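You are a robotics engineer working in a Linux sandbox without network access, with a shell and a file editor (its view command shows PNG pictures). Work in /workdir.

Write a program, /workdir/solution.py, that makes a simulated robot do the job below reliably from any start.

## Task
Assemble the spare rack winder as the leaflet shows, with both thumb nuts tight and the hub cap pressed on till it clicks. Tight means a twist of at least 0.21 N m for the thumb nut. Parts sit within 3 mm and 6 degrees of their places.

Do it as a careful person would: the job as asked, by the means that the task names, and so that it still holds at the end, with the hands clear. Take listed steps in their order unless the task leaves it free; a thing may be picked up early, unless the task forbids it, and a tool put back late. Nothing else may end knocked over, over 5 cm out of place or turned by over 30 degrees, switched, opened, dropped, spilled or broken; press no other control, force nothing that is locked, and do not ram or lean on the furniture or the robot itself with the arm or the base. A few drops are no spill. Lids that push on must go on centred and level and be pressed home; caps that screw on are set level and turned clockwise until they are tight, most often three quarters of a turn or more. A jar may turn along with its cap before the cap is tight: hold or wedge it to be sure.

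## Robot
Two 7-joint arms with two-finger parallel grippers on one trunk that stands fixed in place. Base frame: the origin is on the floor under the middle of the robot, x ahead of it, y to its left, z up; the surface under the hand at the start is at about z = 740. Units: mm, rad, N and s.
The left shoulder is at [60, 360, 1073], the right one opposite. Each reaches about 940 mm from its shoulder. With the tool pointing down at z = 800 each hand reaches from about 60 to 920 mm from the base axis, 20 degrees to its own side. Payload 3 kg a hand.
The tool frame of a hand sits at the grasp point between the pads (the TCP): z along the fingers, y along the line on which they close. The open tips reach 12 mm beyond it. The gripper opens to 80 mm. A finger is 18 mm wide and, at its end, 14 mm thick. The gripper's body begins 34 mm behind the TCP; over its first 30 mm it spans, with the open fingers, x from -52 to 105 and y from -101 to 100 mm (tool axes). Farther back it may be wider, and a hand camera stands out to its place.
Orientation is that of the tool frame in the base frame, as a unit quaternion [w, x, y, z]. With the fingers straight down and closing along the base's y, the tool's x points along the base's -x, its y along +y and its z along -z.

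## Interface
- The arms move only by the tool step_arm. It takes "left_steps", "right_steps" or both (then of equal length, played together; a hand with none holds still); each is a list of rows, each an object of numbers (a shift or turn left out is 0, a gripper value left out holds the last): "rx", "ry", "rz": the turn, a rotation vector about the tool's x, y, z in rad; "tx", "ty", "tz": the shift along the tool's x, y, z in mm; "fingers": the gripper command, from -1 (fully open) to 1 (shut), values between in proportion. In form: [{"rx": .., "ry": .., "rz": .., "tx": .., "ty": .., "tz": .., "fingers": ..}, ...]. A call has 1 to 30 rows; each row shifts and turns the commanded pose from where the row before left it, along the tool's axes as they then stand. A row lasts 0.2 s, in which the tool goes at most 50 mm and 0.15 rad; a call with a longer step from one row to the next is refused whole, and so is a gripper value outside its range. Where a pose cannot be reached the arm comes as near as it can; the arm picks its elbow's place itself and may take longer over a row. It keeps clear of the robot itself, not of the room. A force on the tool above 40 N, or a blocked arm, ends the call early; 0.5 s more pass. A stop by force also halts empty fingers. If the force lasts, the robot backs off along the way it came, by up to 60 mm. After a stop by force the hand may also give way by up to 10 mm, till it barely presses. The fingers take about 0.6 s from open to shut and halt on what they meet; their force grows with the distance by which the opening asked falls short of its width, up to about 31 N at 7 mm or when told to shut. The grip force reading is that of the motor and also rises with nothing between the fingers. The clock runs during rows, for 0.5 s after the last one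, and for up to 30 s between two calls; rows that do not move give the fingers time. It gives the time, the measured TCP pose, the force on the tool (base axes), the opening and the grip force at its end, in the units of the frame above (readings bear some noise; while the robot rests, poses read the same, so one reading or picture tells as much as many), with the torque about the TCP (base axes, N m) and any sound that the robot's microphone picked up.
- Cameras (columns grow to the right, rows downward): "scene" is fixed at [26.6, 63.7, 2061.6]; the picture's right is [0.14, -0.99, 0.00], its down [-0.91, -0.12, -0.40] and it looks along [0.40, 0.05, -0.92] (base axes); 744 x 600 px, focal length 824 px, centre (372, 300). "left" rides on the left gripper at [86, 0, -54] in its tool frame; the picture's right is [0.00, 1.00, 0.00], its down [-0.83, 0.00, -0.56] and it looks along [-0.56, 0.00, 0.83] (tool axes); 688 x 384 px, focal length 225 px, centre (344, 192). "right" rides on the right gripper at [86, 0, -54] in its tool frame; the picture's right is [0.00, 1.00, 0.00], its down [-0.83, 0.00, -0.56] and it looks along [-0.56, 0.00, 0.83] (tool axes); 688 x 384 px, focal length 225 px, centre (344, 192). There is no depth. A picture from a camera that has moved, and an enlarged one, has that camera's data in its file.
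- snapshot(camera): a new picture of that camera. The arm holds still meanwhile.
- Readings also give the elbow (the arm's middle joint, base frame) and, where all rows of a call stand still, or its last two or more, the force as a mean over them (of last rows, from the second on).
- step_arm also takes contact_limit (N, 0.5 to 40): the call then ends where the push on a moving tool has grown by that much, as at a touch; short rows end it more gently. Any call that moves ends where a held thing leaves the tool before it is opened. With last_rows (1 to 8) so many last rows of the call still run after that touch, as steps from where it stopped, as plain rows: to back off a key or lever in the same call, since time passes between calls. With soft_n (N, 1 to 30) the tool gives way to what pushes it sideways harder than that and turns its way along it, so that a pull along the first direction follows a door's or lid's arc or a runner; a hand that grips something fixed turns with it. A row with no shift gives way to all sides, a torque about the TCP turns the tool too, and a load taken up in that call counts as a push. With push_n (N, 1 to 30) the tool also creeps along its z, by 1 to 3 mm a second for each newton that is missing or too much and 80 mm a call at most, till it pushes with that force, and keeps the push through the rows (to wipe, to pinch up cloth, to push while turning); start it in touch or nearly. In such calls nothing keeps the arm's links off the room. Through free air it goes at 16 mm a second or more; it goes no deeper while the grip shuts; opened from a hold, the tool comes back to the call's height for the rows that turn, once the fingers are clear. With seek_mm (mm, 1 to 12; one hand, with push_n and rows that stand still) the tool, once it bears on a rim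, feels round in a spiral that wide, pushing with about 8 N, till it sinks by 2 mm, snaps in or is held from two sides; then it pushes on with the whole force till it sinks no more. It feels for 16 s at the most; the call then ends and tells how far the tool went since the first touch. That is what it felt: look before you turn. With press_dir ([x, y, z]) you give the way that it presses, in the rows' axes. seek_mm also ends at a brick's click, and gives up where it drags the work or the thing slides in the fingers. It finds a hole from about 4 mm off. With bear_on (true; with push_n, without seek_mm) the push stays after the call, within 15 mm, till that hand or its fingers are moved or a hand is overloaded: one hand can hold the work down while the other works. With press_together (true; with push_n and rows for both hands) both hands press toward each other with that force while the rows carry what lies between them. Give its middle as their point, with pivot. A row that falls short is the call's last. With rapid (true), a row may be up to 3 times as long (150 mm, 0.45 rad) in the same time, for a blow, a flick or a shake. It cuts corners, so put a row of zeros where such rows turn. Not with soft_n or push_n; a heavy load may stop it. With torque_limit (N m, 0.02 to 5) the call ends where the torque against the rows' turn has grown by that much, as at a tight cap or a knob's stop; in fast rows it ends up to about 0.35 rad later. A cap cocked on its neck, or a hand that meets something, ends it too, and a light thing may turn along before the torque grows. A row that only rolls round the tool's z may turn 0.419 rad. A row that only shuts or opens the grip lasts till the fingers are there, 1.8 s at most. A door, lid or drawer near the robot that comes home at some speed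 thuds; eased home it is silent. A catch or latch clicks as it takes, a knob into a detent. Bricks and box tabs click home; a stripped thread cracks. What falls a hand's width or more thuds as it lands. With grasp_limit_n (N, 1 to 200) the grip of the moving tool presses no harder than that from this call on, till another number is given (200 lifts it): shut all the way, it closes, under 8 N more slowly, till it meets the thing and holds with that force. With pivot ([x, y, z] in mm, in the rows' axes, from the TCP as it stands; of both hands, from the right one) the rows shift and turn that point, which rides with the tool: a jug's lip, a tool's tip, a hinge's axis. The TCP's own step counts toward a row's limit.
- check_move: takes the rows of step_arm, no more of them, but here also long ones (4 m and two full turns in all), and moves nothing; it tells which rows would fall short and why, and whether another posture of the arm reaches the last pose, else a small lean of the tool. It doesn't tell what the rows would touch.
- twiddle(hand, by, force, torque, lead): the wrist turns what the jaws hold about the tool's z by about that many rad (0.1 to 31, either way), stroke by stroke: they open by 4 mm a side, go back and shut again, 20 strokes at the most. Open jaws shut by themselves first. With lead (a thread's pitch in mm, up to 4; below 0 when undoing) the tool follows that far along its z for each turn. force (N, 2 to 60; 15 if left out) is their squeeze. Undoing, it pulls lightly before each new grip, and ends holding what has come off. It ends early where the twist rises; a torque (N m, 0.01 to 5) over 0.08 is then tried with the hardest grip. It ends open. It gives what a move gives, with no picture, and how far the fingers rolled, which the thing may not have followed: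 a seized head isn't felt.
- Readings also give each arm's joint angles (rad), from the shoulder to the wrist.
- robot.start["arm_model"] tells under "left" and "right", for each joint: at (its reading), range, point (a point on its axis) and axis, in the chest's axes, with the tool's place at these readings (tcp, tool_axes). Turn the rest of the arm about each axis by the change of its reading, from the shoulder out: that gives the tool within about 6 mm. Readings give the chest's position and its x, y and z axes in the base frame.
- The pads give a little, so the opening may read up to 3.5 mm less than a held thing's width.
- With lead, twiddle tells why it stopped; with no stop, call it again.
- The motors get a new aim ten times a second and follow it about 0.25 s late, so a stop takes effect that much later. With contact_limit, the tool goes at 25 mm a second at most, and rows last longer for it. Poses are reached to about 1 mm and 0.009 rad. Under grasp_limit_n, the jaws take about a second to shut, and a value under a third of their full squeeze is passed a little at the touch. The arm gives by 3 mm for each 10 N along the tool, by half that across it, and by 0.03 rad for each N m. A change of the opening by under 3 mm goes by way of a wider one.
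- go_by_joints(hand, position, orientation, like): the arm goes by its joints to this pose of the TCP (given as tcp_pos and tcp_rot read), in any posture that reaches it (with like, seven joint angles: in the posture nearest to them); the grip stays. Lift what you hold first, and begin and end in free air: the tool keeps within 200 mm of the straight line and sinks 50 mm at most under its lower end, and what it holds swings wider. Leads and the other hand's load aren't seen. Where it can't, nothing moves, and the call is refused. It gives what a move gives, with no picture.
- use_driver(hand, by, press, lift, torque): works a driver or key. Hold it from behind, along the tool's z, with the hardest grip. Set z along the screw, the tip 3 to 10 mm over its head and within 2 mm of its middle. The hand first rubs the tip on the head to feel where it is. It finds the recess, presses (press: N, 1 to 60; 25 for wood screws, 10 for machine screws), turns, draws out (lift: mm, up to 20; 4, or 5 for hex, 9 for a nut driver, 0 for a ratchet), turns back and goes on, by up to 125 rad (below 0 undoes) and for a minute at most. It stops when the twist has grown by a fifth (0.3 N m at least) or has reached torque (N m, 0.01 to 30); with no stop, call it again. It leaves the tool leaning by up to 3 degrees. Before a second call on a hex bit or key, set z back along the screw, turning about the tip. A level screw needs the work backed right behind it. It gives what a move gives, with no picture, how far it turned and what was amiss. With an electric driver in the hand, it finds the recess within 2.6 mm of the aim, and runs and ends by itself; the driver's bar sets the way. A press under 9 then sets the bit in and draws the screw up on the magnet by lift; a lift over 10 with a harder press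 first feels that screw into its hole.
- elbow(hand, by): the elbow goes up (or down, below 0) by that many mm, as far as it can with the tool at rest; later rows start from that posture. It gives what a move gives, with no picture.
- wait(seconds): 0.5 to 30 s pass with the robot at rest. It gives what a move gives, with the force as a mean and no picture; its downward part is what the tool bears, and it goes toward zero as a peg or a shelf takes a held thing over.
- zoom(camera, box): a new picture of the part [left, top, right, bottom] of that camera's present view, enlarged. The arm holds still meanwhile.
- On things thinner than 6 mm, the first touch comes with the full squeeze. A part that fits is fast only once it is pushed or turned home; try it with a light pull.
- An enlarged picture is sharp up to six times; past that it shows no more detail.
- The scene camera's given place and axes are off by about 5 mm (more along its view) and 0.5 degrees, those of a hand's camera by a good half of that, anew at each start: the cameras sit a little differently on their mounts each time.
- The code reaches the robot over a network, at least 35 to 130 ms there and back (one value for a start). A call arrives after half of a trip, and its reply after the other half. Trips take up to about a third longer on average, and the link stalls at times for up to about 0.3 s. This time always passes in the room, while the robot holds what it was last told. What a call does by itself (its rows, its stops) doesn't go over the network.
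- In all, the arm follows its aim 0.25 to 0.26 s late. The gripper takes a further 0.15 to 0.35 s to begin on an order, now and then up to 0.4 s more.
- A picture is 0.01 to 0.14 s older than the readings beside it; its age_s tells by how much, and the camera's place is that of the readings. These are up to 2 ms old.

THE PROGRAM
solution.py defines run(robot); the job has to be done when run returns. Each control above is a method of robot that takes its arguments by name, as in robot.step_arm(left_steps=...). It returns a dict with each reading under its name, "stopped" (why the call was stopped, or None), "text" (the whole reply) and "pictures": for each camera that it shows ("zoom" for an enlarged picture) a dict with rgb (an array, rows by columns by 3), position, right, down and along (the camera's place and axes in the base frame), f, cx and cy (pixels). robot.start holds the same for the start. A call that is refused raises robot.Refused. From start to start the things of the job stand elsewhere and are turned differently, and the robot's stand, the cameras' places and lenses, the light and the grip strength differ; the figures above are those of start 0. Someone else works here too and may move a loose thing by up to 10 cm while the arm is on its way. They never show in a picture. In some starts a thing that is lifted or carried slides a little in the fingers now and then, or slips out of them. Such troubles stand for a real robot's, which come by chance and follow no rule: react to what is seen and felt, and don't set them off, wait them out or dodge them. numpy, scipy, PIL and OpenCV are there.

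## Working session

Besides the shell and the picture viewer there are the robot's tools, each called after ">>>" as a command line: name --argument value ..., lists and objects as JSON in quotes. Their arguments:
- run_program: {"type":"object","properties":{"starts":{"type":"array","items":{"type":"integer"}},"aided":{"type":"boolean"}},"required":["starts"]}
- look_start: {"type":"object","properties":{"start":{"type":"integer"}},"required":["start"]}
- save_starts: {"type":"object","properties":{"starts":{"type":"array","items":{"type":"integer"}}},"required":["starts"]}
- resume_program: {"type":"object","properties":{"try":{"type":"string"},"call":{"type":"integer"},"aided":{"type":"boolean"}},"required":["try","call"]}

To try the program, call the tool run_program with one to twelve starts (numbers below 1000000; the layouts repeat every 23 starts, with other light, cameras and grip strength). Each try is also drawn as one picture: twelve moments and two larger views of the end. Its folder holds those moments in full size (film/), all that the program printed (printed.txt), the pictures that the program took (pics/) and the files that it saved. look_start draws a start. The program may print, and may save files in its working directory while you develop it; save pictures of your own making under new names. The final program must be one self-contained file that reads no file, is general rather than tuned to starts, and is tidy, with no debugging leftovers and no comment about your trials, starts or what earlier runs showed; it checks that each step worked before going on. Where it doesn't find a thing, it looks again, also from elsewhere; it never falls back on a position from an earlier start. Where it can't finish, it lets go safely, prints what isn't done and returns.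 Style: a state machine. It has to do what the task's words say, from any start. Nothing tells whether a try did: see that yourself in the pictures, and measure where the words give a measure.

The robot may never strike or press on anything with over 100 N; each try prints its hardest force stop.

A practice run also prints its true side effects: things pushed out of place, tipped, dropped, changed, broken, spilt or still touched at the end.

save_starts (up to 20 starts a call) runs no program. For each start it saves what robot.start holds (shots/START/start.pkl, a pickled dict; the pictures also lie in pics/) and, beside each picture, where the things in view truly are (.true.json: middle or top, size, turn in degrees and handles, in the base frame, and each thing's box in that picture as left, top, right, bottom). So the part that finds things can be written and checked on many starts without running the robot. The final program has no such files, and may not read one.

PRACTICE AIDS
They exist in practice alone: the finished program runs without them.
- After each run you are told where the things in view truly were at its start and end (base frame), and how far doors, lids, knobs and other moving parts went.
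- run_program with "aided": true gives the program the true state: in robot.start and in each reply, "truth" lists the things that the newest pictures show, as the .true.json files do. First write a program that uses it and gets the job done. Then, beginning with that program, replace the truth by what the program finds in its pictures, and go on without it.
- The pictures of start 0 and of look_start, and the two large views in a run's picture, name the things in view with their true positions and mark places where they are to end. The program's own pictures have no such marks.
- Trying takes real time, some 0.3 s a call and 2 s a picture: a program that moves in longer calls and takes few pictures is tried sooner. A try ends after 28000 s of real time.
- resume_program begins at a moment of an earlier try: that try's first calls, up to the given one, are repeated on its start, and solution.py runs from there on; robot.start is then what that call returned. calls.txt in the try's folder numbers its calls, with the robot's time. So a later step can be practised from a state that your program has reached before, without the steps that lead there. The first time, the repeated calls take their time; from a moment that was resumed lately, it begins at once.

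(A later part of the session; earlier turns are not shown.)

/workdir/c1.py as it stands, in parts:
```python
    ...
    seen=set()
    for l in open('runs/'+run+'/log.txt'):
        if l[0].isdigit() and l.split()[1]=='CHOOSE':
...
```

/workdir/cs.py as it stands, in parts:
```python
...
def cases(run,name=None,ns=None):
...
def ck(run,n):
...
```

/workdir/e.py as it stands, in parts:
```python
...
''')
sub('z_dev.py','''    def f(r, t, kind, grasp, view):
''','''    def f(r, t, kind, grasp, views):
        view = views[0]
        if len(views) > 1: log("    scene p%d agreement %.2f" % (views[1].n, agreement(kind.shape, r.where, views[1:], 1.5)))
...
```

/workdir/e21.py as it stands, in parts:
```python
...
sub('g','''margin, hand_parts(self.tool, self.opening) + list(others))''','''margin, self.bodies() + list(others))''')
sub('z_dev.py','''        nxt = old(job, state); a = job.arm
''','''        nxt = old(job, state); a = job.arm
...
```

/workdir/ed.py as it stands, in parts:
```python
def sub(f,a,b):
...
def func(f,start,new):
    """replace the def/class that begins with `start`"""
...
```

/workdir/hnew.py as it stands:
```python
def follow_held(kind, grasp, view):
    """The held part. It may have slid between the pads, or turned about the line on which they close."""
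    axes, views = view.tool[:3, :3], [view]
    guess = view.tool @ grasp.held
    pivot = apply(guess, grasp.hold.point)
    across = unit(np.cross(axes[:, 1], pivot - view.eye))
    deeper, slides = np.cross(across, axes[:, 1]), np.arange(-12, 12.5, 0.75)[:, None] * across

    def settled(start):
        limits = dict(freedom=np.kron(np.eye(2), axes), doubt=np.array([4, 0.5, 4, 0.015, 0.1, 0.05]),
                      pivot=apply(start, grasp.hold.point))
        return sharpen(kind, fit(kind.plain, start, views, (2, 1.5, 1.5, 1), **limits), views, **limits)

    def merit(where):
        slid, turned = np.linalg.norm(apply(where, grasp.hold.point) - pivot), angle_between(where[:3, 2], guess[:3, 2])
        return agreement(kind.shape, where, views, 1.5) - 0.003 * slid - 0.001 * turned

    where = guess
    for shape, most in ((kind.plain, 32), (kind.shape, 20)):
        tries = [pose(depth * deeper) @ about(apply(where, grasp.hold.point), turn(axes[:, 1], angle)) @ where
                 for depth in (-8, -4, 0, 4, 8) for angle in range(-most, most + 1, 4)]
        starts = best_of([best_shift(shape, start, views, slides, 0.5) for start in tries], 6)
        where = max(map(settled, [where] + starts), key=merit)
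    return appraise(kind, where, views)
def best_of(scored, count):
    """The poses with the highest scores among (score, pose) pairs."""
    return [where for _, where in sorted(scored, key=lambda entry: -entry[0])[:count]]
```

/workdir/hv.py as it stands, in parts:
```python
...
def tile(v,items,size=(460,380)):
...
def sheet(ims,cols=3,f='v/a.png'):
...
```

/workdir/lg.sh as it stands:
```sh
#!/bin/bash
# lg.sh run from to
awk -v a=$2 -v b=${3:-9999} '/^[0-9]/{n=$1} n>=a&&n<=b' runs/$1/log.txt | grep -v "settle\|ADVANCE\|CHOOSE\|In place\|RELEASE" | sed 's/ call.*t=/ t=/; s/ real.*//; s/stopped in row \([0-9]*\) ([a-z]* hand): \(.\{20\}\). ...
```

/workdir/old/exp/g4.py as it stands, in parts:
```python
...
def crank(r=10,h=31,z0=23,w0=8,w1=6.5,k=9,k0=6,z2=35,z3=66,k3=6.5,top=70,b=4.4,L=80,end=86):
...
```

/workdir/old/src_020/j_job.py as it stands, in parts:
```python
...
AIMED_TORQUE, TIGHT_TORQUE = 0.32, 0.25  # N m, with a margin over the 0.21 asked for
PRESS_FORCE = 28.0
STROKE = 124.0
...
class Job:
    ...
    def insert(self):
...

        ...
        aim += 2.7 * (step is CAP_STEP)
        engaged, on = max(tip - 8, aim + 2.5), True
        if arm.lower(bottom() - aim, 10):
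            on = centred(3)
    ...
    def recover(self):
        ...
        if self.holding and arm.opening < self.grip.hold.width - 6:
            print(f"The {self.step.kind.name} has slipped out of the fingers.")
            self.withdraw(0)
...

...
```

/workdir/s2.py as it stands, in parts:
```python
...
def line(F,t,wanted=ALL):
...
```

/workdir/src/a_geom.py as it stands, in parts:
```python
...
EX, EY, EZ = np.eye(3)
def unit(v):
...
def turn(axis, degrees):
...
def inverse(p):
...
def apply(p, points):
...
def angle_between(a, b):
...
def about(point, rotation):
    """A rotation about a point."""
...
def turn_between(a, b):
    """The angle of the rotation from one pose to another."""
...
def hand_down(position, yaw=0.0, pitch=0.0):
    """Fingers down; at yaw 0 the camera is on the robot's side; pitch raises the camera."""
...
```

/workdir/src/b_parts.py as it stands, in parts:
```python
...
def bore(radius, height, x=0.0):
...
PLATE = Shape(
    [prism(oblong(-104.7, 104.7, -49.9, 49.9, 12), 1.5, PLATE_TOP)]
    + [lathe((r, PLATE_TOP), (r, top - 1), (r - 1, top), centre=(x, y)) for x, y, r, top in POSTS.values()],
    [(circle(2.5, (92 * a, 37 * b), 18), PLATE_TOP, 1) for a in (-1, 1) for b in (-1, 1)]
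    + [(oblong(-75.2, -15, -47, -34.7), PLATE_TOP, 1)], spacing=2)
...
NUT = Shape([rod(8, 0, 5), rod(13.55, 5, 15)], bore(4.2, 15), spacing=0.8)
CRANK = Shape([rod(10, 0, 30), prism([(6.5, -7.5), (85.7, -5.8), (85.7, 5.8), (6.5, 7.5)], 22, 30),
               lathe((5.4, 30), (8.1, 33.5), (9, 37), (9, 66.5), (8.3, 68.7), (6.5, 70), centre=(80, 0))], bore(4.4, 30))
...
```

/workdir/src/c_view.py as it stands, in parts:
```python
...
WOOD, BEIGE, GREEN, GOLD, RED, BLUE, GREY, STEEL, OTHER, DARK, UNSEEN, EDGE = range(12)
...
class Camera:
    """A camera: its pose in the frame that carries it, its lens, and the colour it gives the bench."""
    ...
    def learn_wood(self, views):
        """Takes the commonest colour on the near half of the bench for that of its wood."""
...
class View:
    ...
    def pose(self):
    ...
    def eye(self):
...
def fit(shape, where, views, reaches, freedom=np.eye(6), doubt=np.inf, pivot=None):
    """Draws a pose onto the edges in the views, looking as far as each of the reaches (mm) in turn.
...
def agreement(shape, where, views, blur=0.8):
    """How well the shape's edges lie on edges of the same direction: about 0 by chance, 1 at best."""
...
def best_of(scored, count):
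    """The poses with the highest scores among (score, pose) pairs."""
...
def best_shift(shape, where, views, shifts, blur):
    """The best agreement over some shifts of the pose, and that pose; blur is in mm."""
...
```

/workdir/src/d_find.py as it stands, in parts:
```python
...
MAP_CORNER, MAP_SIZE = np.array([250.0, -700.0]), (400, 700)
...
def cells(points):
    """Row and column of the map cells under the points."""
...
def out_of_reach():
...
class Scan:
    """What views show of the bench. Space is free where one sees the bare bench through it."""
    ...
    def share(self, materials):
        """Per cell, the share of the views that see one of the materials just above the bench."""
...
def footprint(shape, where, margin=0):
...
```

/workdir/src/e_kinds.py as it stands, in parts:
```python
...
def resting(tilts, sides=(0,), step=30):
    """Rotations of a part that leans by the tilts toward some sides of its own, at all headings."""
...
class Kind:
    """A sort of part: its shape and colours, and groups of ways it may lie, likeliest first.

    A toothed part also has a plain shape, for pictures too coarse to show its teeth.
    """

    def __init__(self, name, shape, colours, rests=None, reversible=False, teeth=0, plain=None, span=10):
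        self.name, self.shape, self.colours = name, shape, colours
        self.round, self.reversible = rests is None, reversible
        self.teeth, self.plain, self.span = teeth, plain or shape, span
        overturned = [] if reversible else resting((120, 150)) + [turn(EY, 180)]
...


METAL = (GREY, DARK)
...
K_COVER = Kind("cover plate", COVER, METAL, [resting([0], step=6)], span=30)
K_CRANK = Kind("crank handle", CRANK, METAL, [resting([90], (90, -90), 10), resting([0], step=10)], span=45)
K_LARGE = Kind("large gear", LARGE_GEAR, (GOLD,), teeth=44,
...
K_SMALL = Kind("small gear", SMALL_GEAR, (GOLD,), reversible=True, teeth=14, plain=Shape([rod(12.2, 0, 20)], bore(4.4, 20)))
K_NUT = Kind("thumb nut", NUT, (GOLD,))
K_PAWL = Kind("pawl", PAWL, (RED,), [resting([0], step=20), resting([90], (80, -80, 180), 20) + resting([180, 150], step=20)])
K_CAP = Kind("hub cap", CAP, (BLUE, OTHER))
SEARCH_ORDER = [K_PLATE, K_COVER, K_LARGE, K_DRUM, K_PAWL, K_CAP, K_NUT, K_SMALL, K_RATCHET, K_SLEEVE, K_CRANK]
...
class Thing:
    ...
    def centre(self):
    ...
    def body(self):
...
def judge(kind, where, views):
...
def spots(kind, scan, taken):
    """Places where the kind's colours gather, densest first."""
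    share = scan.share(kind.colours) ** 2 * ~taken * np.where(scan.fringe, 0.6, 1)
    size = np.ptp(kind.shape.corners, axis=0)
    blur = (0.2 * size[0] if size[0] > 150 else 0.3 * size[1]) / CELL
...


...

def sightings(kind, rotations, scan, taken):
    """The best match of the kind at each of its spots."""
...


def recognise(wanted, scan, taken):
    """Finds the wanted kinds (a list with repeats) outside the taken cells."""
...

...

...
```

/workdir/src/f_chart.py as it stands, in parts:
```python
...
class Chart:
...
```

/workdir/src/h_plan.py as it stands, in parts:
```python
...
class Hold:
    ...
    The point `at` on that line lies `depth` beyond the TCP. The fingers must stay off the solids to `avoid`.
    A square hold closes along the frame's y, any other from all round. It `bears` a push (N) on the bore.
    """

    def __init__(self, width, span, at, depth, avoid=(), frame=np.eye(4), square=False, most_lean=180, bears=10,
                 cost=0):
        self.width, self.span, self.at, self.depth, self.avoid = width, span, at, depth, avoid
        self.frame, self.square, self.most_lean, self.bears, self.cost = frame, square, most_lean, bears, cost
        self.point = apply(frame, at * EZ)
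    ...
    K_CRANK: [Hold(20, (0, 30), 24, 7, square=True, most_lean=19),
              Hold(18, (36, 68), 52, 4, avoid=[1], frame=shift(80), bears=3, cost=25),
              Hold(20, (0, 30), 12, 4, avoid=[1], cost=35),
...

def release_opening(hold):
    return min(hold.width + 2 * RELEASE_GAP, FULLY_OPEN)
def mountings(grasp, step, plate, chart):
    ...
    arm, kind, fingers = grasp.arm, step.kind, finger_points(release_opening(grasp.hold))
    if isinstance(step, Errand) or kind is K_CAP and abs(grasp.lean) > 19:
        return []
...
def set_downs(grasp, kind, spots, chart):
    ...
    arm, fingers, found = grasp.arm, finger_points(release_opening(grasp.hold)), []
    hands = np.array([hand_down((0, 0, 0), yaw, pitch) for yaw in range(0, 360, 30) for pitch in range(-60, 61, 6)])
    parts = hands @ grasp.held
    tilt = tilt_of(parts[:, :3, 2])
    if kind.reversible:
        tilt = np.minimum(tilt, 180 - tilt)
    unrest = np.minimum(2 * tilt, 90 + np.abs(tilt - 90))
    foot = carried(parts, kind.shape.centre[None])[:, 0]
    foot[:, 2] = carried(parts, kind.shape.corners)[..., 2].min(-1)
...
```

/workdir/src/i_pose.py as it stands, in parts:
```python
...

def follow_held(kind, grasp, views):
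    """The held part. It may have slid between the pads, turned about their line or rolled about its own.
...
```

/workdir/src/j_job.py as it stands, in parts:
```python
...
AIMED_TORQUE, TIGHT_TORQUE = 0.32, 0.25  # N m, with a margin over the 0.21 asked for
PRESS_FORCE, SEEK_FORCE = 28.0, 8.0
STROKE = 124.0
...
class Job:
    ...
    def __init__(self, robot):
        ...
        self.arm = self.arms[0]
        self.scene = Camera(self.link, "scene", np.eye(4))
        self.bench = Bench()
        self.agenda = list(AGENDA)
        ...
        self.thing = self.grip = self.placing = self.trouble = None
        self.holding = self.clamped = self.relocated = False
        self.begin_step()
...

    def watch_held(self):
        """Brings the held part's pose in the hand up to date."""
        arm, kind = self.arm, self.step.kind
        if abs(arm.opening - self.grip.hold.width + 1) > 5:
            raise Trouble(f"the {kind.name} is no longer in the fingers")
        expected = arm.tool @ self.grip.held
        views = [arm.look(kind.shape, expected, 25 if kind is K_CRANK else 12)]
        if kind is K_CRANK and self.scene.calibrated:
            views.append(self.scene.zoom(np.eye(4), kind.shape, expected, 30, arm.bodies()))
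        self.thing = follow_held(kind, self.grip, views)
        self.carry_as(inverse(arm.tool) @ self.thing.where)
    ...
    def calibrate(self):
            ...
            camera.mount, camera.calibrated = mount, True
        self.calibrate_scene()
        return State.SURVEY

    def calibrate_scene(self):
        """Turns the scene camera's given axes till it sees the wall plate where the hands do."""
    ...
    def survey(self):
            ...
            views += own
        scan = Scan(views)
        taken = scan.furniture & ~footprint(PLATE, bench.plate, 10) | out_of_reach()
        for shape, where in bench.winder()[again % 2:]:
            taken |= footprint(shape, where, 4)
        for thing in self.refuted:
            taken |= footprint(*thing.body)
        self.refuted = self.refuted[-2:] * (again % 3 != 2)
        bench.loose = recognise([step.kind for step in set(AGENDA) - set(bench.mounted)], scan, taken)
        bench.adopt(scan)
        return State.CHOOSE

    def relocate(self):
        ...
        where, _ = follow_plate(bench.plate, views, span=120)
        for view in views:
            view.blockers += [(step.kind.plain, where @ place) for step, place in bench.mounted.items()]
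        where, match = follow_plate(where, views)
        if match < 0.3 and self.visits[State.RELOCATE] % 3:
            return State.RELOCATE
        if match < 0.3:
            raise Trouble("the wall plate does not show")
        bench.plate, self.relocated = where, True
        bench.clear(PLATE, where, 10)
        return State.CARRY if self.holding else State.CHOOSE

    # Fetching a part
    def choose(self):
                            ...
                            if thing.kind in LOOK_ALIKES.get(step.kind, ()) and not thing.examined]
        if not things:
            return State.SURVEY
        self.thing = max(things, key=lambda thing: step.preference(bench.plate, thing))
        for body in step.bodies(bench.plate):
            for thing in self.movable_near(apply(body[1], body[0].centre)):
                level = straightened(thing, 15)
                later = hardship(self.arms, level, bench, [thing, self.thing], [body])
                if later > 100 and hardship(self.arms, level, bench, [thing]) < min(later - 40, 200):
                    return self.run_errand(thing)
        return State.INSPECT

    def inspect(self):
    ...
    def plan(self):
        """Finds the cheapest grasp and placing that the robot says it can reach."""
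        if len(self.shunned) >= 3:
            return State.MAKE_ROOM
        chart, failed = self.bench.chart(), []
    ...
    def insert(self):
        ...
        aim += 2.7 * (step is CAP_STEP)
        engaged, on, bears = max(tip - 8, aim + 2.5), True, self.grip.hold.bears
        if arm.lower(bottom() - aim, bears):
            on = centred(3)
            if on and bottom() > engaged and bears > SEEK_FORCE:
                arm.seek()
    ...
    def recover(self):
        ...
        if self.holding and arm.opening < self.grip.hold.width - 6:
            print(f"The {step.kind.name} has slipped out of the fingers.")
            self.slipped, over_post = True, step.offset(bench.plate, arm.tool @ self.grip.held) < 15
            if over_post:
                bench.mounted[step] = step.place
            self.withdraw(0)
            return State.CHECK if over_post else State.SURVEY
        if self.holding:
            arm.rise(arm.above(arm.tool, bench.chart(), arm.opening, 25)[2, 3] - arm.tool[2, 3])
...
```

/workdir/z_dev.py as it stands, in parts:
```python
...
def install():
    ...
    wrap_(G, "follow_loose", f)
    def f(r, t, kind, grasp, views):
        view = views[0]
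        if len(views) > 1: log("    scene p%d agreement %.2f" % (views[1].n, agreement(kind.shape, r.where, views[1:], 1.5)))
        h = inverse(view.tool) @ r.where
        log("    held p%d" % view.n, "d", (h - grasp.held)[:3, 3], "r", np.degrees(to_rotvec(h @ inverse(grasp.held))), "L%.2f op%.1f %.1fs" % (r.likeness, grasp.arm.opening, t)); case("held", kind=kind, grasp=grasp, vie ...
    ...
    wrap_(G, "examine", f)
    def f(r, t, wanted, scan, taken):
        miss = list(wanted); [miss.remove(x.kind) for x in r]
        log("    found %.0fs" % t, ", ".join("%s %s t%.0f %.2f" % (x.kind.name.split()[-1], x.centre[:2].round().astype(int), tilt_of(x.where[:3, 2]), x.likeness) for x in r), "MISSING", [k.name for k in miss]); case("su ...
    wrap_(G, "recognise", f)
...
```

```bash
cd /workdir && export OMP_NUM_THREADS=1 && cat > e23.py <<'EOF'
from ed import *
import re
# --- no scene camera
sub('j','''        self.scene = Camera(self.link, "scene", np.eye(4))
''','')
sub('j','''        self.calibrate_scene()
''','')
func('j','    def calibrate_scene(self','    @@@')
sub('j','''    @@@

''','')
func('j','    def watch_held(self','''
    def watch_held(self):
        """Brings the held part's pose in the hand up to date."""
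        arm, kind = self.arm, self.step.kind
        if abs(arm.opening - self.grip.hold.width + 1) > 5:
            raise Trouble(f"the {kind.name} is no longer in the fingers")
        view = arm.look(kind.shape, arm.tool @ self.grip.held, 25 if kind is K_CRANK else 12)
        self.thing = follow_held(kind, self.grip, view)
        self.carry_as(inverse(arm.tool) @ self.thing.where)
''')
func('i','def follow_held(','''
def follow_held(kind, grasp, view):
    """The held part. It may have slid between the pads, turned about their line or rolled about its own."""
    hold, views = grasp.hold, [view]
    guess, closing = view.tool @ grasp.held, view.tool[:3, 1]
    across = unit(np.cross(closing, apply(guess, hold.point) - view.eye))
    deeper, slides = np.cross(across, closing), np.arange(-12, 12.5, 0.75)[:, None] * across

    def own_axis(where):
        return (where @ hold.frame)[:3, 2]

    def settled(start):
        axes = np.column_stack([closing, own_axis(start), np.cross(closing, own_axis(start))])
        limits = dict(freedom=block_diag(view.tool[:3, :3], axes), pivot=apply(start, hold.point),
                      doubt=np.array([4, 0.5, 4, 0.1, 0.05, 0.015]))
        return sharpen(kind, fit(kind.plain, start, views, (2, 1.5, 1.5, 1), **limits), views, **limits)

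    def merit(where):
        slid = np.linalg.norm(apply(where, hold.point) - apply(guess, hold.point))
        turned = angle_between(where[:3, 2], guess[:3, 2]) if kind.round else 2.5 * turn_between(where, guess)
        return agreement(kind.shape, where, views, 1.5) - 0.003 * slid - 0.001 * turned

    where, passes = guess, [(kind.plain, closing, 32), (kind.shape, closing, 20)]
    if kind in (K_PAWL, K_CRANK):
        passes.insert(0, (kind.plain, own_axis(guess), 88))
    for shape, axis, most in passes:
        tries = [pose(depth * deeper) @ about(apply(where, hold.point), turn(axis, angle)) @ where
                 for depth in range(-8, 9, 4) for angle in range(-most, most + 1, 4)]
        starts = best_of([best_shift(shape, start, views, slides, 0.5) for start in tries], 6)
        where = max(map(settled, [where] + starts), key=merit)
    return appraise(kind, where, views)
''')
sub('z_dev.py','''    def f(r, t, kind, grasp, views):
        view = views[0]
        if len(views) > 1: log("    scene p%d agreement %.2f" % (views[1].n, agreement(kind.shape, r.where, views[1:], 1.5)))
''','''    def f(r, t, kind, grasp, view):
        views = [view]
''')
sub('z_dev.py','def f(r, t, wanted, scan, taken):','def f(r, t, wanted, scan, taken, known):')
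sub('z_dev.py','wanted=wanted, views=scan.views, taken=taken,','wanted=wanted, views=scan.views, taken=taken, known=known,')
# --- the knob hold only serves to stand the crank up
sub('h','''A square hold closes along the frame's y, any other from all round. It `bears` a push (N) on the bore.''',
        '''A square hold closes along the frame's y, any other from all round. A firm one bears a push on the bore.''')
sub('h','most_lean=180, bears=10,','most_lean=180, firm=True,')
sub('h','self.most_lean, self.bears, self.cost = frame, square, most_lean, bears, cost','self.most_lean, self.firm, self.cost = frame, square, most_lean, firm, cost')
sub('h','bears=3, cost=25','firm=False, cost=25')
sub('h','if isinstance(step, Errand) or kind is K_CAP','if isinstance(step, Errand) or not grasp.hold.firm or kind is K_CAP')
sub('j','engaged, on, bears = max(tip - 8, aim + 2.5), True, self.grip.hold.bears','engaged, on = max(tip - 8, aim + 2.5), True')
sub('j','arm.lower(bottom() - aim, bears)','arm.lower(bottom() - aim, 10)')
sub('j',' and bears > SEEK_FORCE','')
sub('j','PRESS_FORCE, SEEK_FORCE = 28.0, 8.0','PRESS_FORCE = 28.0')
sub('h','''    hands = np.array([hand_down((0, 0, 0), yaw, pitch) for yaw in range(0, 360, 30) for pitch in range(-60, 61, 6)])
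    parts = hands @ grasp.held
    tilt = tilt_of(parts[:, :3, 2])
    if kind.reversible:
        tilt = np.minimum(tilt, 180 - tilt)
    unrest = np.minimum(2 * tilt, 90 + np.abs(tilt - 90))
''','''    rolls = turns(EY, (0, -kind.stoop, kind.stoop) if kind.stoop else [0])
    hands = np.array([turn(EZ, yaw + 90) @ roll @ hand_down((0, 0, 0), -90, pitch)
                      for yaw in range(0, 360, 30) for roll in rolls for pitch in range(-60, 61, 6)])
    parts = hands @ grasp.held
    tilt, askew = tilt_of(parts[:, :3, 2]), tilt_of((parts @ turn(EY, -kind.stoop))[:, :3, 2])
    if kind.reversible:
        askew = np.minimum(askew, 180 - askew)
    unrest = np.minimum(2 * askew, 90 + np.abs(tilt - 90) + 200 * np.abs(hands[:, 2, 1]))
''')
sub('e','''    A toothed part also has a plain shape, for pictures too coarse to show its teeth.
''','''    A toothed part also has a plain shape, for pictures too coarse to show its teeth.
    Stood on the bare bench, a part may stoop by some degrees toward its own x.
''')
sub('e','teeth=0, plain=None, span=10):','teeth=0, plain=None, span=10, stoop=0):')
sub('e','self.teeth, self.plain, self.span = teeth, plain or shape, span','self.teeth, self.plain, self.span, self.stoop = teeth, plain or shape, span, stoop')
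sub('e','''K_CRANK = Kind("crank handle", CRANK, METAL, [resting([90], (90, -90), 10), resting([0], step=10)], span=45)''',
'''K_CRANK = Kind("crank handle", CRANK, METAL, [resting([90], (90, -90), 10), resting([0, 16], step=10)],
               span=50, stoop=16)''')
# --- recognition
sub('e','''    share = scan.share(kind.colours) ** 2 * ~taken * np.where(scan.fringe, 0.6, 1)
''','''    share = np.maximum(scan.share(kind.colours) ** 2, 0.25 * ~scan.bare) * ~taken * np.where(scan.fringe, 0.6, 1)
''')
sub('e','"""Places where the kind\'s colours gather, densest first."""','"""Places where the kind\'s colours gather, densest first, and last those of anything else."""')
func('e','def sightings(','''
def best_fit(kind, starts, views):
    return likeliest(judge(kind, fit(kind.plain, start, views, (5, 4, 3, 2, 2, 1.5)), views) for start in starts)


def sightings(kind, rotations, scan, taken):
    """The best match of the kind at each of its spots. A long part is sought coarsely first."""
    for spot in spots(kind, scan, taken):
        views = nearest_views(scan.views, spot, 4)
        if len(views) >= 2:
            thing = best_fit(kind, search(kind, rotations, spot, views[:3], kind.span, 2 if kind.round else 4), views)
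            if kind.span > 20 and 0.42 < thing.likeness < kind.sure:
                spot = np.append(thing.centre[:2], spot[2])
                thing = best_fit(kind, [thing.where] + search(kind, rotations, spot, views[:3], 12.5, 4), views)
            yield thing
''')
func('e','def recognise(','''
def recognise(wanted, scan, taken, known):
    """Finds the wanted kinds (a list with repeats) outside the taken cells, first where they were known to lie."""
    wanted, found, doubtful = list(wanted), [], []

    def consider(thing, least):
        nonlocal taken
        if thing.likeness < least:
            doubtful.append(thing)
        elif thing.kind in wanted and not taken[cells(thing.centre)]:
            wanted.remove(thing.kind)
            found.append(thing)
            taken = taken | footprint(*thing.body, 5)

    for thing in known:
        views = nearest_views(scan.views, thing.centre - 5 * EZ, 4)
        if len(views) >= 2:
            consider(best_fit(thing.kind, [thing.where], views), 0.7 if thing.examined else thing.kind.sure)
    for group in (0, 1):
        for kind in [kind for kind in SEARCH_ORDER if kind in wanted]:
            for thing in sightings(kind, kind.rests[group], scan, taken) if group < len(kind.rests) else ():
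                consider(thing, kind.sure)
                if kind not in wanted:
                    break
    for thing in sorted(doubtful, key=lambda thing: -thing.likeness):
        consider(thing, 0.6)
    return found
''')
sub('e','span=10, stoop=0):','span=10, stoop=0,\n                 sure=0.85):')
sub('e','self.name, self.shape, self.colours = name, shape, colours','self.name, self.shape, self.colours, self.sure = name, shape, colours, sure')
sub('e','span=50, stoop=16)','span=50, stoop=16, sure=0.75)')
sub('e','K_NUT = Kind("thumb nut", NUT, (GOLD,))','K_NUT = Kind("thumb nut", NUT, (GOLD,), sure=1.1)')
sub('e','''    Stood on the bare bench,''','''    It is sought within a span (mm) of where its colours show, and a likeness above `sure` ends the search.
    Stood on the bare bench,''')
sub('j','''        scan = Scan(views)
        taken = scan.furniture & ~footprint(PLATE, bench.plate, 10) | out_of_reach()
        for shape, where in bench.winder()[again % 2:]:
            taken |= footprint(shape, where, 4)
        for thing in self.refuted:
            taken |= footprint(*thing.body)
        self.refuted = self.refuted[-2:] * (again % 3 != 2)
        bench.loose = recognise([step.kind for step in set(AGENDA) - set(bench.mounted)], scan, taken)
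        bench.adopt(scan)
''','''        for view in views:
            view.blockers += bench.winder()[1:]
        scan, wanted = Scan(views), [step.kind for step in set(AGENDA) - set(bench.mounted)]
        taken = scan.furniture & ~footprint(PLATE, bench.plate, 30) | out_of_reach()
        for shape, where in bench.winder()[1:] * (again % 2 == 0) + [thing.body for thing in self.refuted]:
            taken |= footprint(shape, where)
        self.refuted = self.refuted[-2:] * (again % 3 != 2)
        bench.loose = recognise(wanted, scan, taken, bench.loose)
        bench.adopt(scan)
        self.surveyed = len(bench.loose) == len(wanted) or again > 0
''')
sub('j','self.holding = self.clamped = self.relocated = False','self.holding = self.clamped = self.relocated = self.surveyed = False')
sub('j','''        if not things:
            return State.SURVEY
''','''        if not (things and self.surveyed):
            return State.SURVEY
''')
sub('j','''            for thing in self.movable_near(apply(body[1], body[0].centre)):
                level = straightened(thing, 15)
                later = hardship(self.arms, level, bench, [thing, self.thing], [body])
                if later > 100 and hardship(self.arms, level, bench, [thing]) < min(later - 40, 200):
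                    return self.run_errand(thing)
''','''            for thing in self.movable_near(apply(body[1], body[0].centre)):
                level = straightened(thing, 15)
                later = hardship(self.arms, level, bench, [thing, self.thing], [body])
                harder = later > 100 and hardship(self.arms, level, bench, [thing]) < min(later - 40, 200)
                if harder or is_under(thing, [body]):
                    return self.run_errand(thing)
''')
sub('j','''        if len(self.shunned) >= 3:
''','''        if len(self.shunned) >= 3 or is_under(self.thing, self.bench.winder()[1:]):
''')
sub('h','''def release_opening(''','''def is_under(thing, bodies):
    """Whether the thing would catch on one of the bodies when lifted."""
    points = apply(thing.where, thing.kind.plain.sample)
    return np.mean(Chart(np.zeros(MAP_SIZE, np.float32), bodies).heights[cells(points)] > points[:, 2] + 3) > 0.02


def release_opening(''')
sub('j','''            self.slipped, over_post = True, step.offset(bench.plate, arm.tool @ self.grip.held) < 15
            if over_post:
                bench.mounted[step] = step.place
            self.withdraw(0)
            return State.CHECK if over_post else State.SURVEY
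''','''            self.holding, self.slipped, self.surveyed = False, True, False
            if step.offset(bench.plate, arm.tool @ self.grip.held) < 15:
                bench.mounted[step] = step.place
''')
sub('j','''            print(f"The {self.step.kind.name} has''','''            print(f"The {step.kind.name} has''') if 'self.step.kind.name} has' in open('src/j_job.py').read() else None
EOF
python e23.py && cat > s5.py <<'EOF'
"""re-run surveys with current code: python s5.py RUN[:n] ..."""
from s2 import *
def redo(r,d,known=()):
    job,_=ck(r,d['n']); b=job.bench; views=d['views']
    for cam in dict.fromkeys(v.camera for v in views): cam.learn_wood([v for v in views if v.camera is cam])
    for v in views: v.blockers=v.blockers[:3]+b.winder()[1:]
    S=Scan(views); taken=S.furniture & ~footprint(PLATE,b.plate,30)|out_of_reach()
    for shape,where in b.winder()[1:]: taken|=footprint(shape,where)
    return job,S,recognise(d['wanted'],S,taken,known)
if __name__=='__main__':
  for a in sys.argv[1:]:
    r,_,n=a.partition(':')
    d=next(cases(r,['survey'],[int(n)] if n else None)); t=time.time()
    F=redo(r,d)[2]; old=d['result']
    diff=[f.kind.name for f in F if not any(o.kind is f.kind and np.linalg.norm(o.centre-f.centre)<6 for o in old)]
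    print(r,d['n'],line(F,time.time()-t,d['wanted']),'NEW',diff,flush=True)
EOF
(python s5.py 021_start15 021_start15:143 021_start2 021_start4 021_start7 021_start9 021_start12 021_start14 020_start1 020_start11 > o1.txt 2>&1 &) ; python s5.py 021_start13 021_start13:57 021_start22 021_start8 021_start10 021_start6 020_start19 020_start21 018_start0 018_start3 018_start5; sleep 20; cat o1.txt
```

```text
021_start13 3 14s wheel [788 165] t0 0.98, sleeve [ 782 -253] t1 0.89, handle [ 578 -164] t90 0.80 MISS [] NEW ['cover plate', 'wire drum', 'spacer sleeve']
021_start13 57 10s sleeve [ 782 -253] t1 0.91, handle [ 577 -163] t88 0.79 MISS [] NEW ['cover plate', 'wire drum', 'spacer sleeve']
021_start22 3 25s gear [596 383] t1 0.96, wheel [478  67] t1 0.97, handle [ 584 -289] t88 0.98, pawl [776 303] t83 1.10, gear [522 306] t26 0.94 MISS [] NEW []
021_start8 3 11s gear [739 -20] t3 0.97, handle [ 585 -333] t94 1.06 MISS [] NEW []
021_start10 3 13s wheel [580  54] t1 0.98, handle [ 736 -234] t79 0.96 MISS [] NEW []
021_start6 3 18s wheel [847 375] t2 0.92, handle [472 148] t88 0.95, sleeve [ 553 -104] t91 1.14 MISS [] NEW []
020_start19 3 75s cap [ 526 -170] t21 0.94, gear [714 124] t3 0.99, handle [ 632 -153] t1 0.83 MISS [] NEW []
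020_start21 3 15s wheel [839 227] t2 0.88, handle [851 -66] t86 0.91, nut [ 619 -307] t94 0.98 MISS [] NEW []
018_start0 3 12s gear [438 379] t1 0.94, handle [ 591 -113] t92 1.03 MISS [] NEW []
018_start3 3 11s wheel [519 479] t5 0.99, handle [538 105] t94 0.86 MISS [] NEW []
018_start5 3 11s gear [774 383] t4 1.00, gear [632 260] t1 1.00, handle [541  90] t86 1.00 MISS [] NEW []
021_start15 3 24s sleeve [ 761 -168] t2 0.93, handle [646  17] t92 0.91, sleeve [ 762 -245] t1 0.80 MISS [] NEW ['crank handle']
021_start15 143 10s handle [644  17] t90 0.84 MISS [] NEW ['crank handle']
021_start2 3 12s gear [756 298] t6 0.91, drum [527 287] t18 1.29, wheel [652 111] t1 0.89, sleeve [ 723 -402] t3 0.88, handle [ 521 -290] t92 0.78 MISS [] NEW []
021_start4 3 15s drum [522 248] t15 1.26, gear [760 -37] t4 0.94, handle [ 719 -100] t92 0.96, cap [ 494 -412] t11 0.82 MISS [] NEW []
021_start7 3 27s cap [ 759 -204] t17 1.16, handle [ 620 -224] t90 0.84, pawl [828 183] t88 1.02 MISS [] NEW []
021_start9 3 12s wheel [829  29] t1 0.99, sleeve [ 664 -167] t2 0.90, handle [ 612 -201] t83 0.79 MISS [] NEW []
021_start12 3 69s gear [882 455] t2 0.93, gear [843 381] t1 0.95, wheel [834 177] t1 0.98, sleeve [ 604 -140] t90 1.10, handle [736 -77] t5 0.83 MISS [] NEW []
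021_start14 3 11s wheel [686 343] t2 0.94, handle [608  53] t90 0.95 MISS [] NEW []
020_start1 3 10s gear [578 207] t3 0.97, handle [ 756 -120] t96 0.84 MISS [] NEW []
020_start11 3 18s gear [ 523 -155] t6 0.93, wheel [779 387] t1 0.95, sleeve [ 762 -165] t1 0.98, handle [ 582 -250] t94 0.88, nut [587 286] t10 0.95 MISS [] NEW []
```

```bash
cd /workdir && export OMP_NUM_THREADS=1 && cat > p2.py <<'EOF'
from s5 import *
for r in ['021_start%d'%s for s in (2,14,8,10,4,7,9,12,22,6)]+['020_start%d'%s for s in (1,11,19,21)]:
    n=[int(l.split()[0]) for l in open('runs/'+r+'/log.txt') if 'PLAN [crank handle on' in l][0]
    job,_=ck(r,n); b=job.bench; t=time.time()
    opt=grasps(job.arms,job.thing,b.chart(),b.chart([job.thing]))
    for c,g,p in itertools.islice(plans(opt,job.step,b,job.arms),1):
        W=p.tool@g.held
        print(r,'c%.0f (%.0f+%.0f)'%(c,g.cost,p.cost),g.arm.name,'h%d'%HOLDS[K_CRANK].index(g.hold),'lean',g.lean,'hand tilt %.0f roll %.2f'%(tilt_of(-p.tool[:3,2]),p.tool[2,1]),p.step is not None,W[:3,3].round(),'up in part',W[2,:3],'low %.1f'%apply(W,CRANK.corners)[:,2].min(),'%.1fs'%(time.time()-t))
r='021_start15'; d=next(cases(r,['survey'])); job0,S,F=redo(r,d); crank=[f for f in F if f.kind is K_CRANK][0]
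seen=set()
for l in open('runs/'+r+'/log.txt'):
    if l[0].isdigit() and l.split()[1]=='CHOOSE':
        n=int(l.split()[0]); job,_=ck(r,n)
        if job.step in seen or n>110: continue
        seen.add(job.step); job.errands=[]; job.surveyed=True; job.bench.loose.append(crank); job.bench.clear(*crank.body,10)
        st=job.step; s=job.choose(); print(n,st,s,hardship(job.arms,crank,job.bench,[crank]),is_under(crank,job.bench.winder()[1:]))
EOF
python p2.py
```

```text
021_start2 c134 (83+51) right h2 lean -54.0 hand tilt 54 roll 0.00 True [622. -59. 819.] up in part [0. 0. 1.] low 819.1 17.7s
021_start14 c120 (76+45) left h2 lean -48.0 hand tilt 48 roll 0.00 True [719.  48. 814.] up in part [0. 0. 1.] low 813.7 2.3s
021_start8 c133 (89+44) right h2 lean -42.0 hand tilt 42 roll -0.00 True [617.  -7. 817.] up in part [-0.  0.  1.] low 816.9 1.2s
021_start10 c124 (76+48) right h2 lean -48.0 hand tilt 48 roll 0.00 True [718.  -3. 815.] up in part [ 0. -0.  1.] low 814.8 19.1s
021_start4 c123 (99+24) left h2 lean -60.0 hand tilt 60 roll -0.00 True [619. -53. 824.] up in part [-0.  0.  1.] low 823.8 1.5s
021_start7 c133 (81+53) right h2 lean -54.0 hand tilt 54 roll -0.00 True [717.  44. 818.] up in part [-0.  0.  1.] low 818.1 22.4s
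021_start9 c125 (76+49) right h2 lean 60.0 hand tilt 60 roll -0.00 True [715. -56. 819.] up in part [0. 0. 1.] low 819.1 17.0s
021_start12 c20 (19+1) left h0 lean 0.0 hand tilt 0 roll 0.00 True [718.  97. 803.] up in part [-0.  0.  1.] low 803.3 1.6s
021_start22 c255 (107+69) right h2 lean 84.0 hand tilt 50 roll 0.28 False [385. -22. 761.] up in part [-0.42  0.47  0.78] low 740.0 9.1s
021_start6 c93 (76+16) left h2 lean -48.0 hand tilt 48 roll -0.00 True [665.  91. 814.] up in part [-0.  0.  1.] low 814.2 2.9s
020_start1 c210 (40+90) right h3 lean -48.0 hand tilt 0 roll 0.00 False [439. -44. 750.] up in part [ 0.67  0.74 -0.  ] low 740.0 2.9s
020_start11 c153 (63+10) left h1 lean 54.0 hand tilt 56 roll 0.28 False [479.  21. 743.] up in part [-0.28 -0.    0.96] low 740.0 8.8s
020_start19 c1 (0+1) left h0 lean 0.0 hand tilt 0 roll -0.00 True [611.  48. 803.] up in part [ 0. -0.  1.] low 803.3 2.8s
020_start21 c278 (105+93) right h2 lean -108.0 hand tilt 18 roll 0.00 False [507. -49. 759.] up in part [-0.13  0.99  0.  ] low 740.0 2.2s
4 ratchet wheel on the shaft State.INSPECT 95.94645846336543 False
14 pawl on the pin State.INSPECT 95.94645846336543 False
24 wire drum on the axle State.INSPECT 95.94645846336543 False
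34 wire drum on the axle State.INSPECT 95.94645846336543 False
44 large gear on the axle State.INSPECT 95.94645846336543 False
54 small gear on the shaft State.INSPECT 95.94645846336543 False
64 spacer sleeve on the left stud State.INSPECT 95.94645846336543 False
74 spacer sleeve on the right stud State.INSPECT 95.94645846336543 False
The crank handle is moved to a free spot first.
87 cover plate on the sleeves State.CHOOSE 95.94645846336543 False
99 thumb nut on the left stud State.INSPECT 139.88118573847663 True
```

```bash
cd /workdir && export OMP_NUM_THREADS=1 && cat > p3.py <<'EOF'
from s5 import *
for r in ['021_start22','020_start1','020_start21','021_start14']:
    n=[int(l.split()[0]) for l in open('runs/'+r+'/log.txt') if 'PLAN [crank handle on' in l][0]
    job,_=ck(r,n); b=job.bench; ch=b.chart()
    print(r,job.thing.centre,show(job.thing.where)); os.system('grep -A1 "PLAN .crank handle on" runs/%s/log.txt | grep grasp'%r)
    opt=grasps(job.arms,job.thing,ch,b.chart([job.thing])); D_=distinct(opt,120); sp=b.free_spots(job.arms); print(len(D_),sp)
    for h in range(4):
        for i,g in [(i,g) for i,g in enumerate(D_) if g.hold is HOLDS[K_CRANK][h]][:3]:
            P=sorted(set_downs(g,K_CRANK,sp[:1],ch),key=by_cost)[:1]
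            print('  ',i,'h%d'%h,g.arm.name,'c%.0f lean %d'%(g.cost,g.lean),'purch',purchase(g.hold,inverse(job.thing.where@g.hold.frame)[None]@g.tool),[('%.0f'%p.cost,(p.tool@g.held)[2,:3]) for p in P])
EOF
python p3.py | sed 's/array//g'
```

```text
    grasp right c93 lean102 op36 h2 [ 540. -270.  764.] tilt12 tw41 st413
    grasp left c82 lean-48 op36 h2 [422.   9. 756.] tilt43 tw32 st589
    grasp right c40 lean-48 op24 h3 [ 744. -123.  763.] tilt44 tw74 st607
    grasp right c61 lean-48 op34 h1 [435.  28. 756.] tilt42 tw-42 st624
    grasp left c90 lean60 op36 h2 [493. -95. 756.] tilt31 tw25 st479
    grasp right c105 lean-108 op36 h2 [ 851. -116.  765.] tilt19 tw-26 st691
    grasp right c60 lean-48 op34 h1 [467.  38. 756.] tilt41 tw-32 st647
    grasp left c65 lean-48 op34 h1 [614.   8. 756.] tilt41 tw-58 st549
021_start22 [ 584.19 -288.97  758.28] [ 538.52 -262.52  758.73] t90 y11.5
33 [([431.,   1., 740.]), ([451., -19., 740.]), ([471.,   1., 740.])]
   16 h1 right c108 lean 132 purch [11.5] [('98', ([-0.01,  1.  ,  0.  ]))]
   23 h1 right c118 lean 138 purch [8.] [('103', ([-0.01,  0.99, -0.1 ]))]
   24 h1 right c120 lean -114 purch [16.] [('95', ([-0.01,  1.  ,  0.  ]))]
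   0 h2 right c93 lean 102 purch [16.] [('92', ([-0.01,  1.  ,  0.  ]))]
   1 h2 right c95 lean 96 purch [16.] [('92', ([-0.01,  1.  ,  0.  ]))]
   2 h2 left c95 lean -102 purch [16.] [('92', ([-0.01,  1.  , -0.  ]))]
020_start1 [ 755.58 -120.72  755.69] [ 769.44 -171.24  762.1 ] t99 y146.6
10 [([431.,   1., 740.]), ([451., -19., 740.]), ([471.,   1., 740.])]
   0 h3 right c40 lean -48 purch [14.] [('90', ([ 0.67,  0.74, -0.  ]))]
   1 h3 right c41 lean -54 purch [14.] [('90', ([ 0.59,  0.81, -0.  ]))]
   2 h3 right c43 lean -60 purch [15.] [('90', ([ 0.5 ,  0.87, -0.  ]))]
020_start21 [851.73 -67.78 754.45] [ 845.51 -119.97  759.21] t89 y125.0
6 [([491.,   1., 740.]), ([491., -39., 740.]), ([531.,   1., 740.])]
   3 h1 right c124 lean -114 purch [15.] [('96', ([-0.13,  0.99,  0.  ]))]
   4 h1 right c136 lean 114 purch [15.] [('98', ([-0.13,  0.99,  0.  ]))]
   0 h2 right c105 lean -108 purch [16.5] [('93', ([-0.13,  0.99,  0.  ]))]
   1 h2 right c107 lean -102 purch [16.] [('92', ([-0.13,  0.99, -0.  ]))]
   2 h2 right c111 lean -114 purch [16.] [('94', ([-0.13,  0.99,  0.  ]))]
021_start14 [608.42  52.67 750.06] [616.67 104.8  750.33] t89 y-57.4
76 [([491.,  41., 740.]), ([511.,  61., 740.]), ([511., 101., 740.])]
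   0 h1 left c60 lean -48 purch [13.] [('26', ([-0.28,  0.1 ,  0.96]))]
   1 h1 left c61 lean -54 purch [13.5] [('36', ([-0.28,  0.2 ,  0.94]))]
   2 h1 left c63 lean -60 purch [15.] [('44', ([-0.  ,  0.1 ,  0.99]))]
   25 h2 left c75 lean -60 purch [15.5] [('72', ([-0.01,  0.5 ,  0.87]))]
   26 h2 right c75 lean 60 purch [15.5] [('67', ([-0.  ,  0.31,  0.95]))]
   28 h2 left c76 lean -48 purch [10.5] [('83', ([-0.  ,  0.31,  0.95]))]
```

```bash
cd /workdir && for s in 4 7 9 22 6 12; do echo "== $s"; awk '/^[0-9]/{p=($0 ~ /crank/)} p' runs/021_start$s/log.txt | grep -v "settle\|ADVANCE\|CHOOSE\|In place\|RELEASE\|plate p\|scene p\|loose p" | sed 's/ call.*//; s/\[crank handle on the shaft\]//; s/stopped in row \([0-9]*\) ([a-z]* hand): \(.\{20\}\).*\(\[.*\[\)/r\1 \2 \3/; s/  */ /g; s/ [0-9.]*s$//' | cut -c1-150 | tr '\n' '|' | sed 's/|\([0-9]\)/\n\1/g' | grep -v "CHECK\|INSPECT\|GRASP"; echo; done;  W=200 ./lg.sh 021_start7 52 66 | grep -v "plate p\|held p"
```

```text
== 4
132 PLAN | grasp left c104 lean-60 op36 h2 [736. -53. 759.] tilt30 tw-80 st660
134 CARRY | held p527 d [ 0.6 0. -0.6] r [ 0.1 1.3 -0. ] L0.70 op19.1| placing c25 [626. -47. 830.] tilt61 tw-72 st691 part [618.9 -53.5 825.4] t[-0. -0.] y-49.9
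135 ALIGN | held p532 d [ 0.1 -0.3 -0.2] r [83.3 -0.5 46.2] L0.31 op19.1
136 CARRY | held p535 d [ 0. -0. -0.] r [0.1 0.1 0.2] L0.33 op19.1| placing c18 [612. -48. 830.] tilt61 tw36 st504 part [618.5 -53.8 824.8] t[-0. -0.] y-49.9
137 ALIGN | held p540 d [-1.6 0.2 1.1] r [-4.8 -0.3 -3.5] L0.32 op19.1
138 INSERT | at [25.5 1.1 86.1] t[-0.5 0.5] y40.1 F [ 1.7 -2.6 -0.3]
141 ADJUST 
144 ADJUST 

== 7
151 PLAN | grasp right c63 lean-54 op34 h1 [ 663. -217. 765.] tilt36 tw-103 st603
153 CARRY | held p649 d [ 0.3 0.6 -1.8] r [ 0.7 -1.3 -0.2] L1.03 op17.2| placing c47 [659. -10. 858.] tilt53 tw62 st645 part [716.6 44.4 803.3] t[0. 0.] y-140.5
154 ALIGN | held p654 d [-1.2 -2.3 3.1] r [-1.4 0.7 -1.6] L0.68 op17.2
155 INSERT | stop: r11 the force on the too [656.1 -10.9 858.1] [-0.9 0.2 0.3]| held p659 d [-0. 0.3 -0.7] r [ 0.3 0.5 -0.1] L0.56 op17.2| at [25.6 0.6 63.8] t[-0.3 -1.3] y-50.0 F [-0.9 0.2 0.3]
158 ADJUST 

== 9
138 PLAN | grasp right c77 lean54 op34 h1 [ 653. -228. 767.] tilt34 tw45 st523
140 CARRY | held p601 d [ 1. -1.6 -2.1] r [ 0.9 -1.2 1. ] L0.56 op16.9| placing c44 [756. 14. 863.] tilt55 tw53 st666 part [715.3 -55.8 803.3] t[0. 0.] y54.0
141 ALIGN | held p606 d [-0.7 0.7 0.9] r [ 0.3 -0.3 -0.5] L0.99 op16.9
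142 INSERT | at [24.5 -0.2 63.1] t[0.2 0.7] y145.1 F [-0.6 0. -0.6]
145 ADJUST 
148 ADJUST 

== 22
137 PLAN | grasp right c93 lean102 op36 h2 [ 540. -270. 764.] tilt12 tw41 st413
139 CARRY | held p550 d [ 1.2 1.3 -1.2] r [-0.1 -0.2 -0.6] L0.87 op19.3| placing c97 [424. 6. 760.] tilt6 tw27 st445 part [419.3 11. 756.8] t96 y30.4
140 SET_DOWN | held p554 d [-0.6 -0.7 0.9] r [-0.3 0.7 0.4] L0.75 op19.3
142 PLAN | grasp left c82 lean-48 op36 h2 [422. 9. 756.] tilt43 tw32 st589
144 CARRY | held p571 d [-0.3 -1.1 0.1] r [ 0.4 -1.4 0.1] L0.89 op19.3| placing c13 [622. 49. 820.] tilt47 tw-77 st635 part [617.1 45.9 815.4] t[-0. 0.] y-50.0
145 ALIGN | held p576 d [7.4 0.5 9.5] r [87.9 -1.2 81.9] L-0.07 op19.3
146 CARRY | held p579 d [ 0.8 0.2 -0.8] r [-3.8 1.5 -3.1] L-0.04 op19.3| placing c13 [611. 49. 825.] tilt49 tw52 st448 part [617.1 46.2 808.7] t[-0. 0.] y-50.0
147 ALIGN | held p584 d [-9.2 0.2 -8. ] r [-20.1 -1.1 -17.4] L0.52 op19.3
148 CARRY | held p587 d [-0.2 0.2 0.2] r [-65. -0.3 -59.1] L0.54 op19.3| placing c14 [623. 51. 820.] tilt47 tw-76 st637 part [617.2 46.2 815.7] t[-0. 0.] y-50.1
149 ALIGN | held p592 d [ 1.1 -0.2 -0.6] r [66.7 1.1 60.5] L0.70 op19.3
150 CARRY | held p595 d [-0. 0. 0.] r [-2.6 -0.1 -2.7] L0.73 op19.3| placing c13 [613. 51. 820.] tilt48 tw15 st455 part [616.8 46.1 815.2] t[-0. 0.] y-49.9
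151 ALIGN | held p600 d [-0.2 -0. 0.2] r [1.2 0.1 1.1] L0.62 op19.3
152 INSERT | at [25.4 0.2 75.4] t[-0.1 0.1] y40.0 F [-0.3 -0.9 -0.5]
155 ADJUST 

== 6
162 PLAN | grasp left c76 lean-48 op36 h2 [422. 145. 756.] tilt42 tw30 st501
164 CARRY | held p706 d [-0.5 -0.4 0.1] r [ 0. -0.3 -0.4] L1.04 op19.6| placing c17 [671. 95. 820.] tilt48 tw-82 st677 part [665.2 90.6 813.7] t[0. 0.] y-50.7
165 ALIGN | held p711 d [-1.8 0. 1.4] r [84.3 1. 73.5] L0.54 op19.6
166 CARRY | held p714 d [-0.1 -0.1 0.1] r [-15. 0.1 -13. ] L0.59 op19.6| placing c13 [659. 98. 821.] tilt50 tw13 st475 part [665.2 90.6 815.1] t[0. 0.] y-50.5
167 ALIGN | held p719 d [ 2.8 -0.2 -2. ] r [ 1.7 -0.2 3.7] L0.48 op19.6
168 INSERT | stop: r3 the force on the too [661.7 94.6 850.2] [ 0.5 -0.3 -0.8]| held p728 d [ 0. 0.1 -0.1] r [7. 0. 5.7] L0.36 op19.6| stop: r3 it sank and bears ag [662.2 94.6 817.8] [ 4.7 0.1 -0.2]| held p733 d [-0.1 0.2 -0. ] r [1.3 1.3 0.6] L0.39 op19.6| at [23.3 -0.4 74. ] t[ 1.3 -0.1] y29.4 F [ 2.9 -0.9 -0.6]
171 ADJUST 
174 ADJUST 

== 12
156 PLAN | grasp left c24 lean0 op36 h0 [738. -40. 780.] tilt0 tw-14 st703
158 CARRY | held p653 d [ 0.2 0.1 -0.3] r [-0.3 -0.1 0. ] L0.87 op19.6| placing c1 [717. 97. 835.] tilt0 tw17 st621 part [717.6 96.7 803.3] t[-0. 0.] y-50.2
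159 ALIGN | held p657 d [0.2 0.1 0.7] r [-0.6 0.1 -0.2] L0.57 op19.6
160 INSERT | at [25. -0. 63.2] t[ 0.1 -0.4] y40.1 F [-3.4 1.3 0.1]

52 ALIGN [wire drum on the axle] t=428
53 INSERT [wire drum on the axle] t=434
 at [-19.6 0.4 54.1] t[ 0. -0.2] y59.8 F [ 0.2 -0.3 -0.1]
55 CHECK [wire drum on the axle] t=438
 mounted p203 [-20. 0.1 22.1] t[-0. 0.1] y-0.7 L0.55
58 INSPECT [large gear on the axle] t=440
 examine p208 large gear [918. 381.6 740.4] t[ 0.2 -0. ] y-0.0 off 1.3 L0.94
59 PLAN [large gear on the axle] t=450
60 MAKE_ROOM [large gear on the axle] t=450
 >> The large gear is pushed to where it can be gripped.
61 INSPECT [large gear on the axle] t=477
 examine p218 large gear [889. 383.2 740.7] t[0. 0.] y10.7 off 10.2 L0.85
62 PLAN [large gear on the axle] t=485
63 MAKE_ROOM [large gear on the axle] t=485
 >> The large gear is pushed to where it can be gripped.
64 INSPECT [large gear on the axle] t=517
 examine p230 large gear [888.2 327.8 740.3] t[0.1 0.1] y15.7 off 0.9 L0.89
65 PLAN [large gear on the axle] t=525
 grasp left c38 lean-18 op40 h0 [886. 329. 764.] tilt18 tw28 st691
66 GRASP [large gear on the axle] t=525
 loose p233 [-0.4 -0. ] L0.66
```

```bash
cd /workdir && export OMP_NUM_THREADS=1 && cat > h6.py <<'EOF'
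from cs import *
from hv import sheet,tile
ims=[]
for r in sorted(os.listdir('runs')):
    if r[:3] not in('020','021'): continue
    for d in cases(r,['held']):
        if d['kind'] not in (K_CRANK,K_PAWL): continue
        v=d['views'][0]; g=v.tool@d['grasp'].held; old=turn_between(g,d['result'].where)
        if old<10: continue
        new=follow_held(d['kind'],d['grasp'],v)
        print(r,d['n'],v.n,d['kind'].name,'old %.0f L%.2f new %.0f L%.2f'%(old,d['result'].likeness,turn_between(g,new.where),new.likeness))
        ims.append(tile(v,[(d['kind'].shape,new.where)],(400,300)))
sheet(ims[:16],4)
EOF
python h6.py
```

```text
020_start22 19 91 pawl old 16 L1.24 new 0 L1.25
021_start10 155 605 crank handle old 84 L0.65 new 0 L0.85
021_start10 156 607 crank handle old 84 L0.84 new 1 L0.51
021_start13 25 135 pawl old 16 L1.01 new 3 L1.00
021_start2 151 643 crank handle old 87 L0.54 new 0 L0.65
021_start2 154 653 crank handle old 94 L0.89 new 1 L0.40
021_start22 18 93 pawl old 12 L1.10 new 1 L1.10
021_start22 145 576 crank handle old 120 L-0.07 new 1 L0.53
021_start22 147 584 crank handle old 27 L0.52 new 20 L0.53
021_start22 148 587 crank handle old 88 L0.54 new 0 L0.51
021_start22 149 592 crank handle old 90 L0.70 new 1 L0.50
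021_start4 135 532 crank handle old 95 L0.31 new 2 L0.49
021_start6 165 711 crank handle old 112 L0.54 new 0 L0.53
021_start6 166 714 crank handle old 20 L0.59 new 16 L0.65
021_start7 26 120 pawl old 16 L1.19 new 6 L1.19
```

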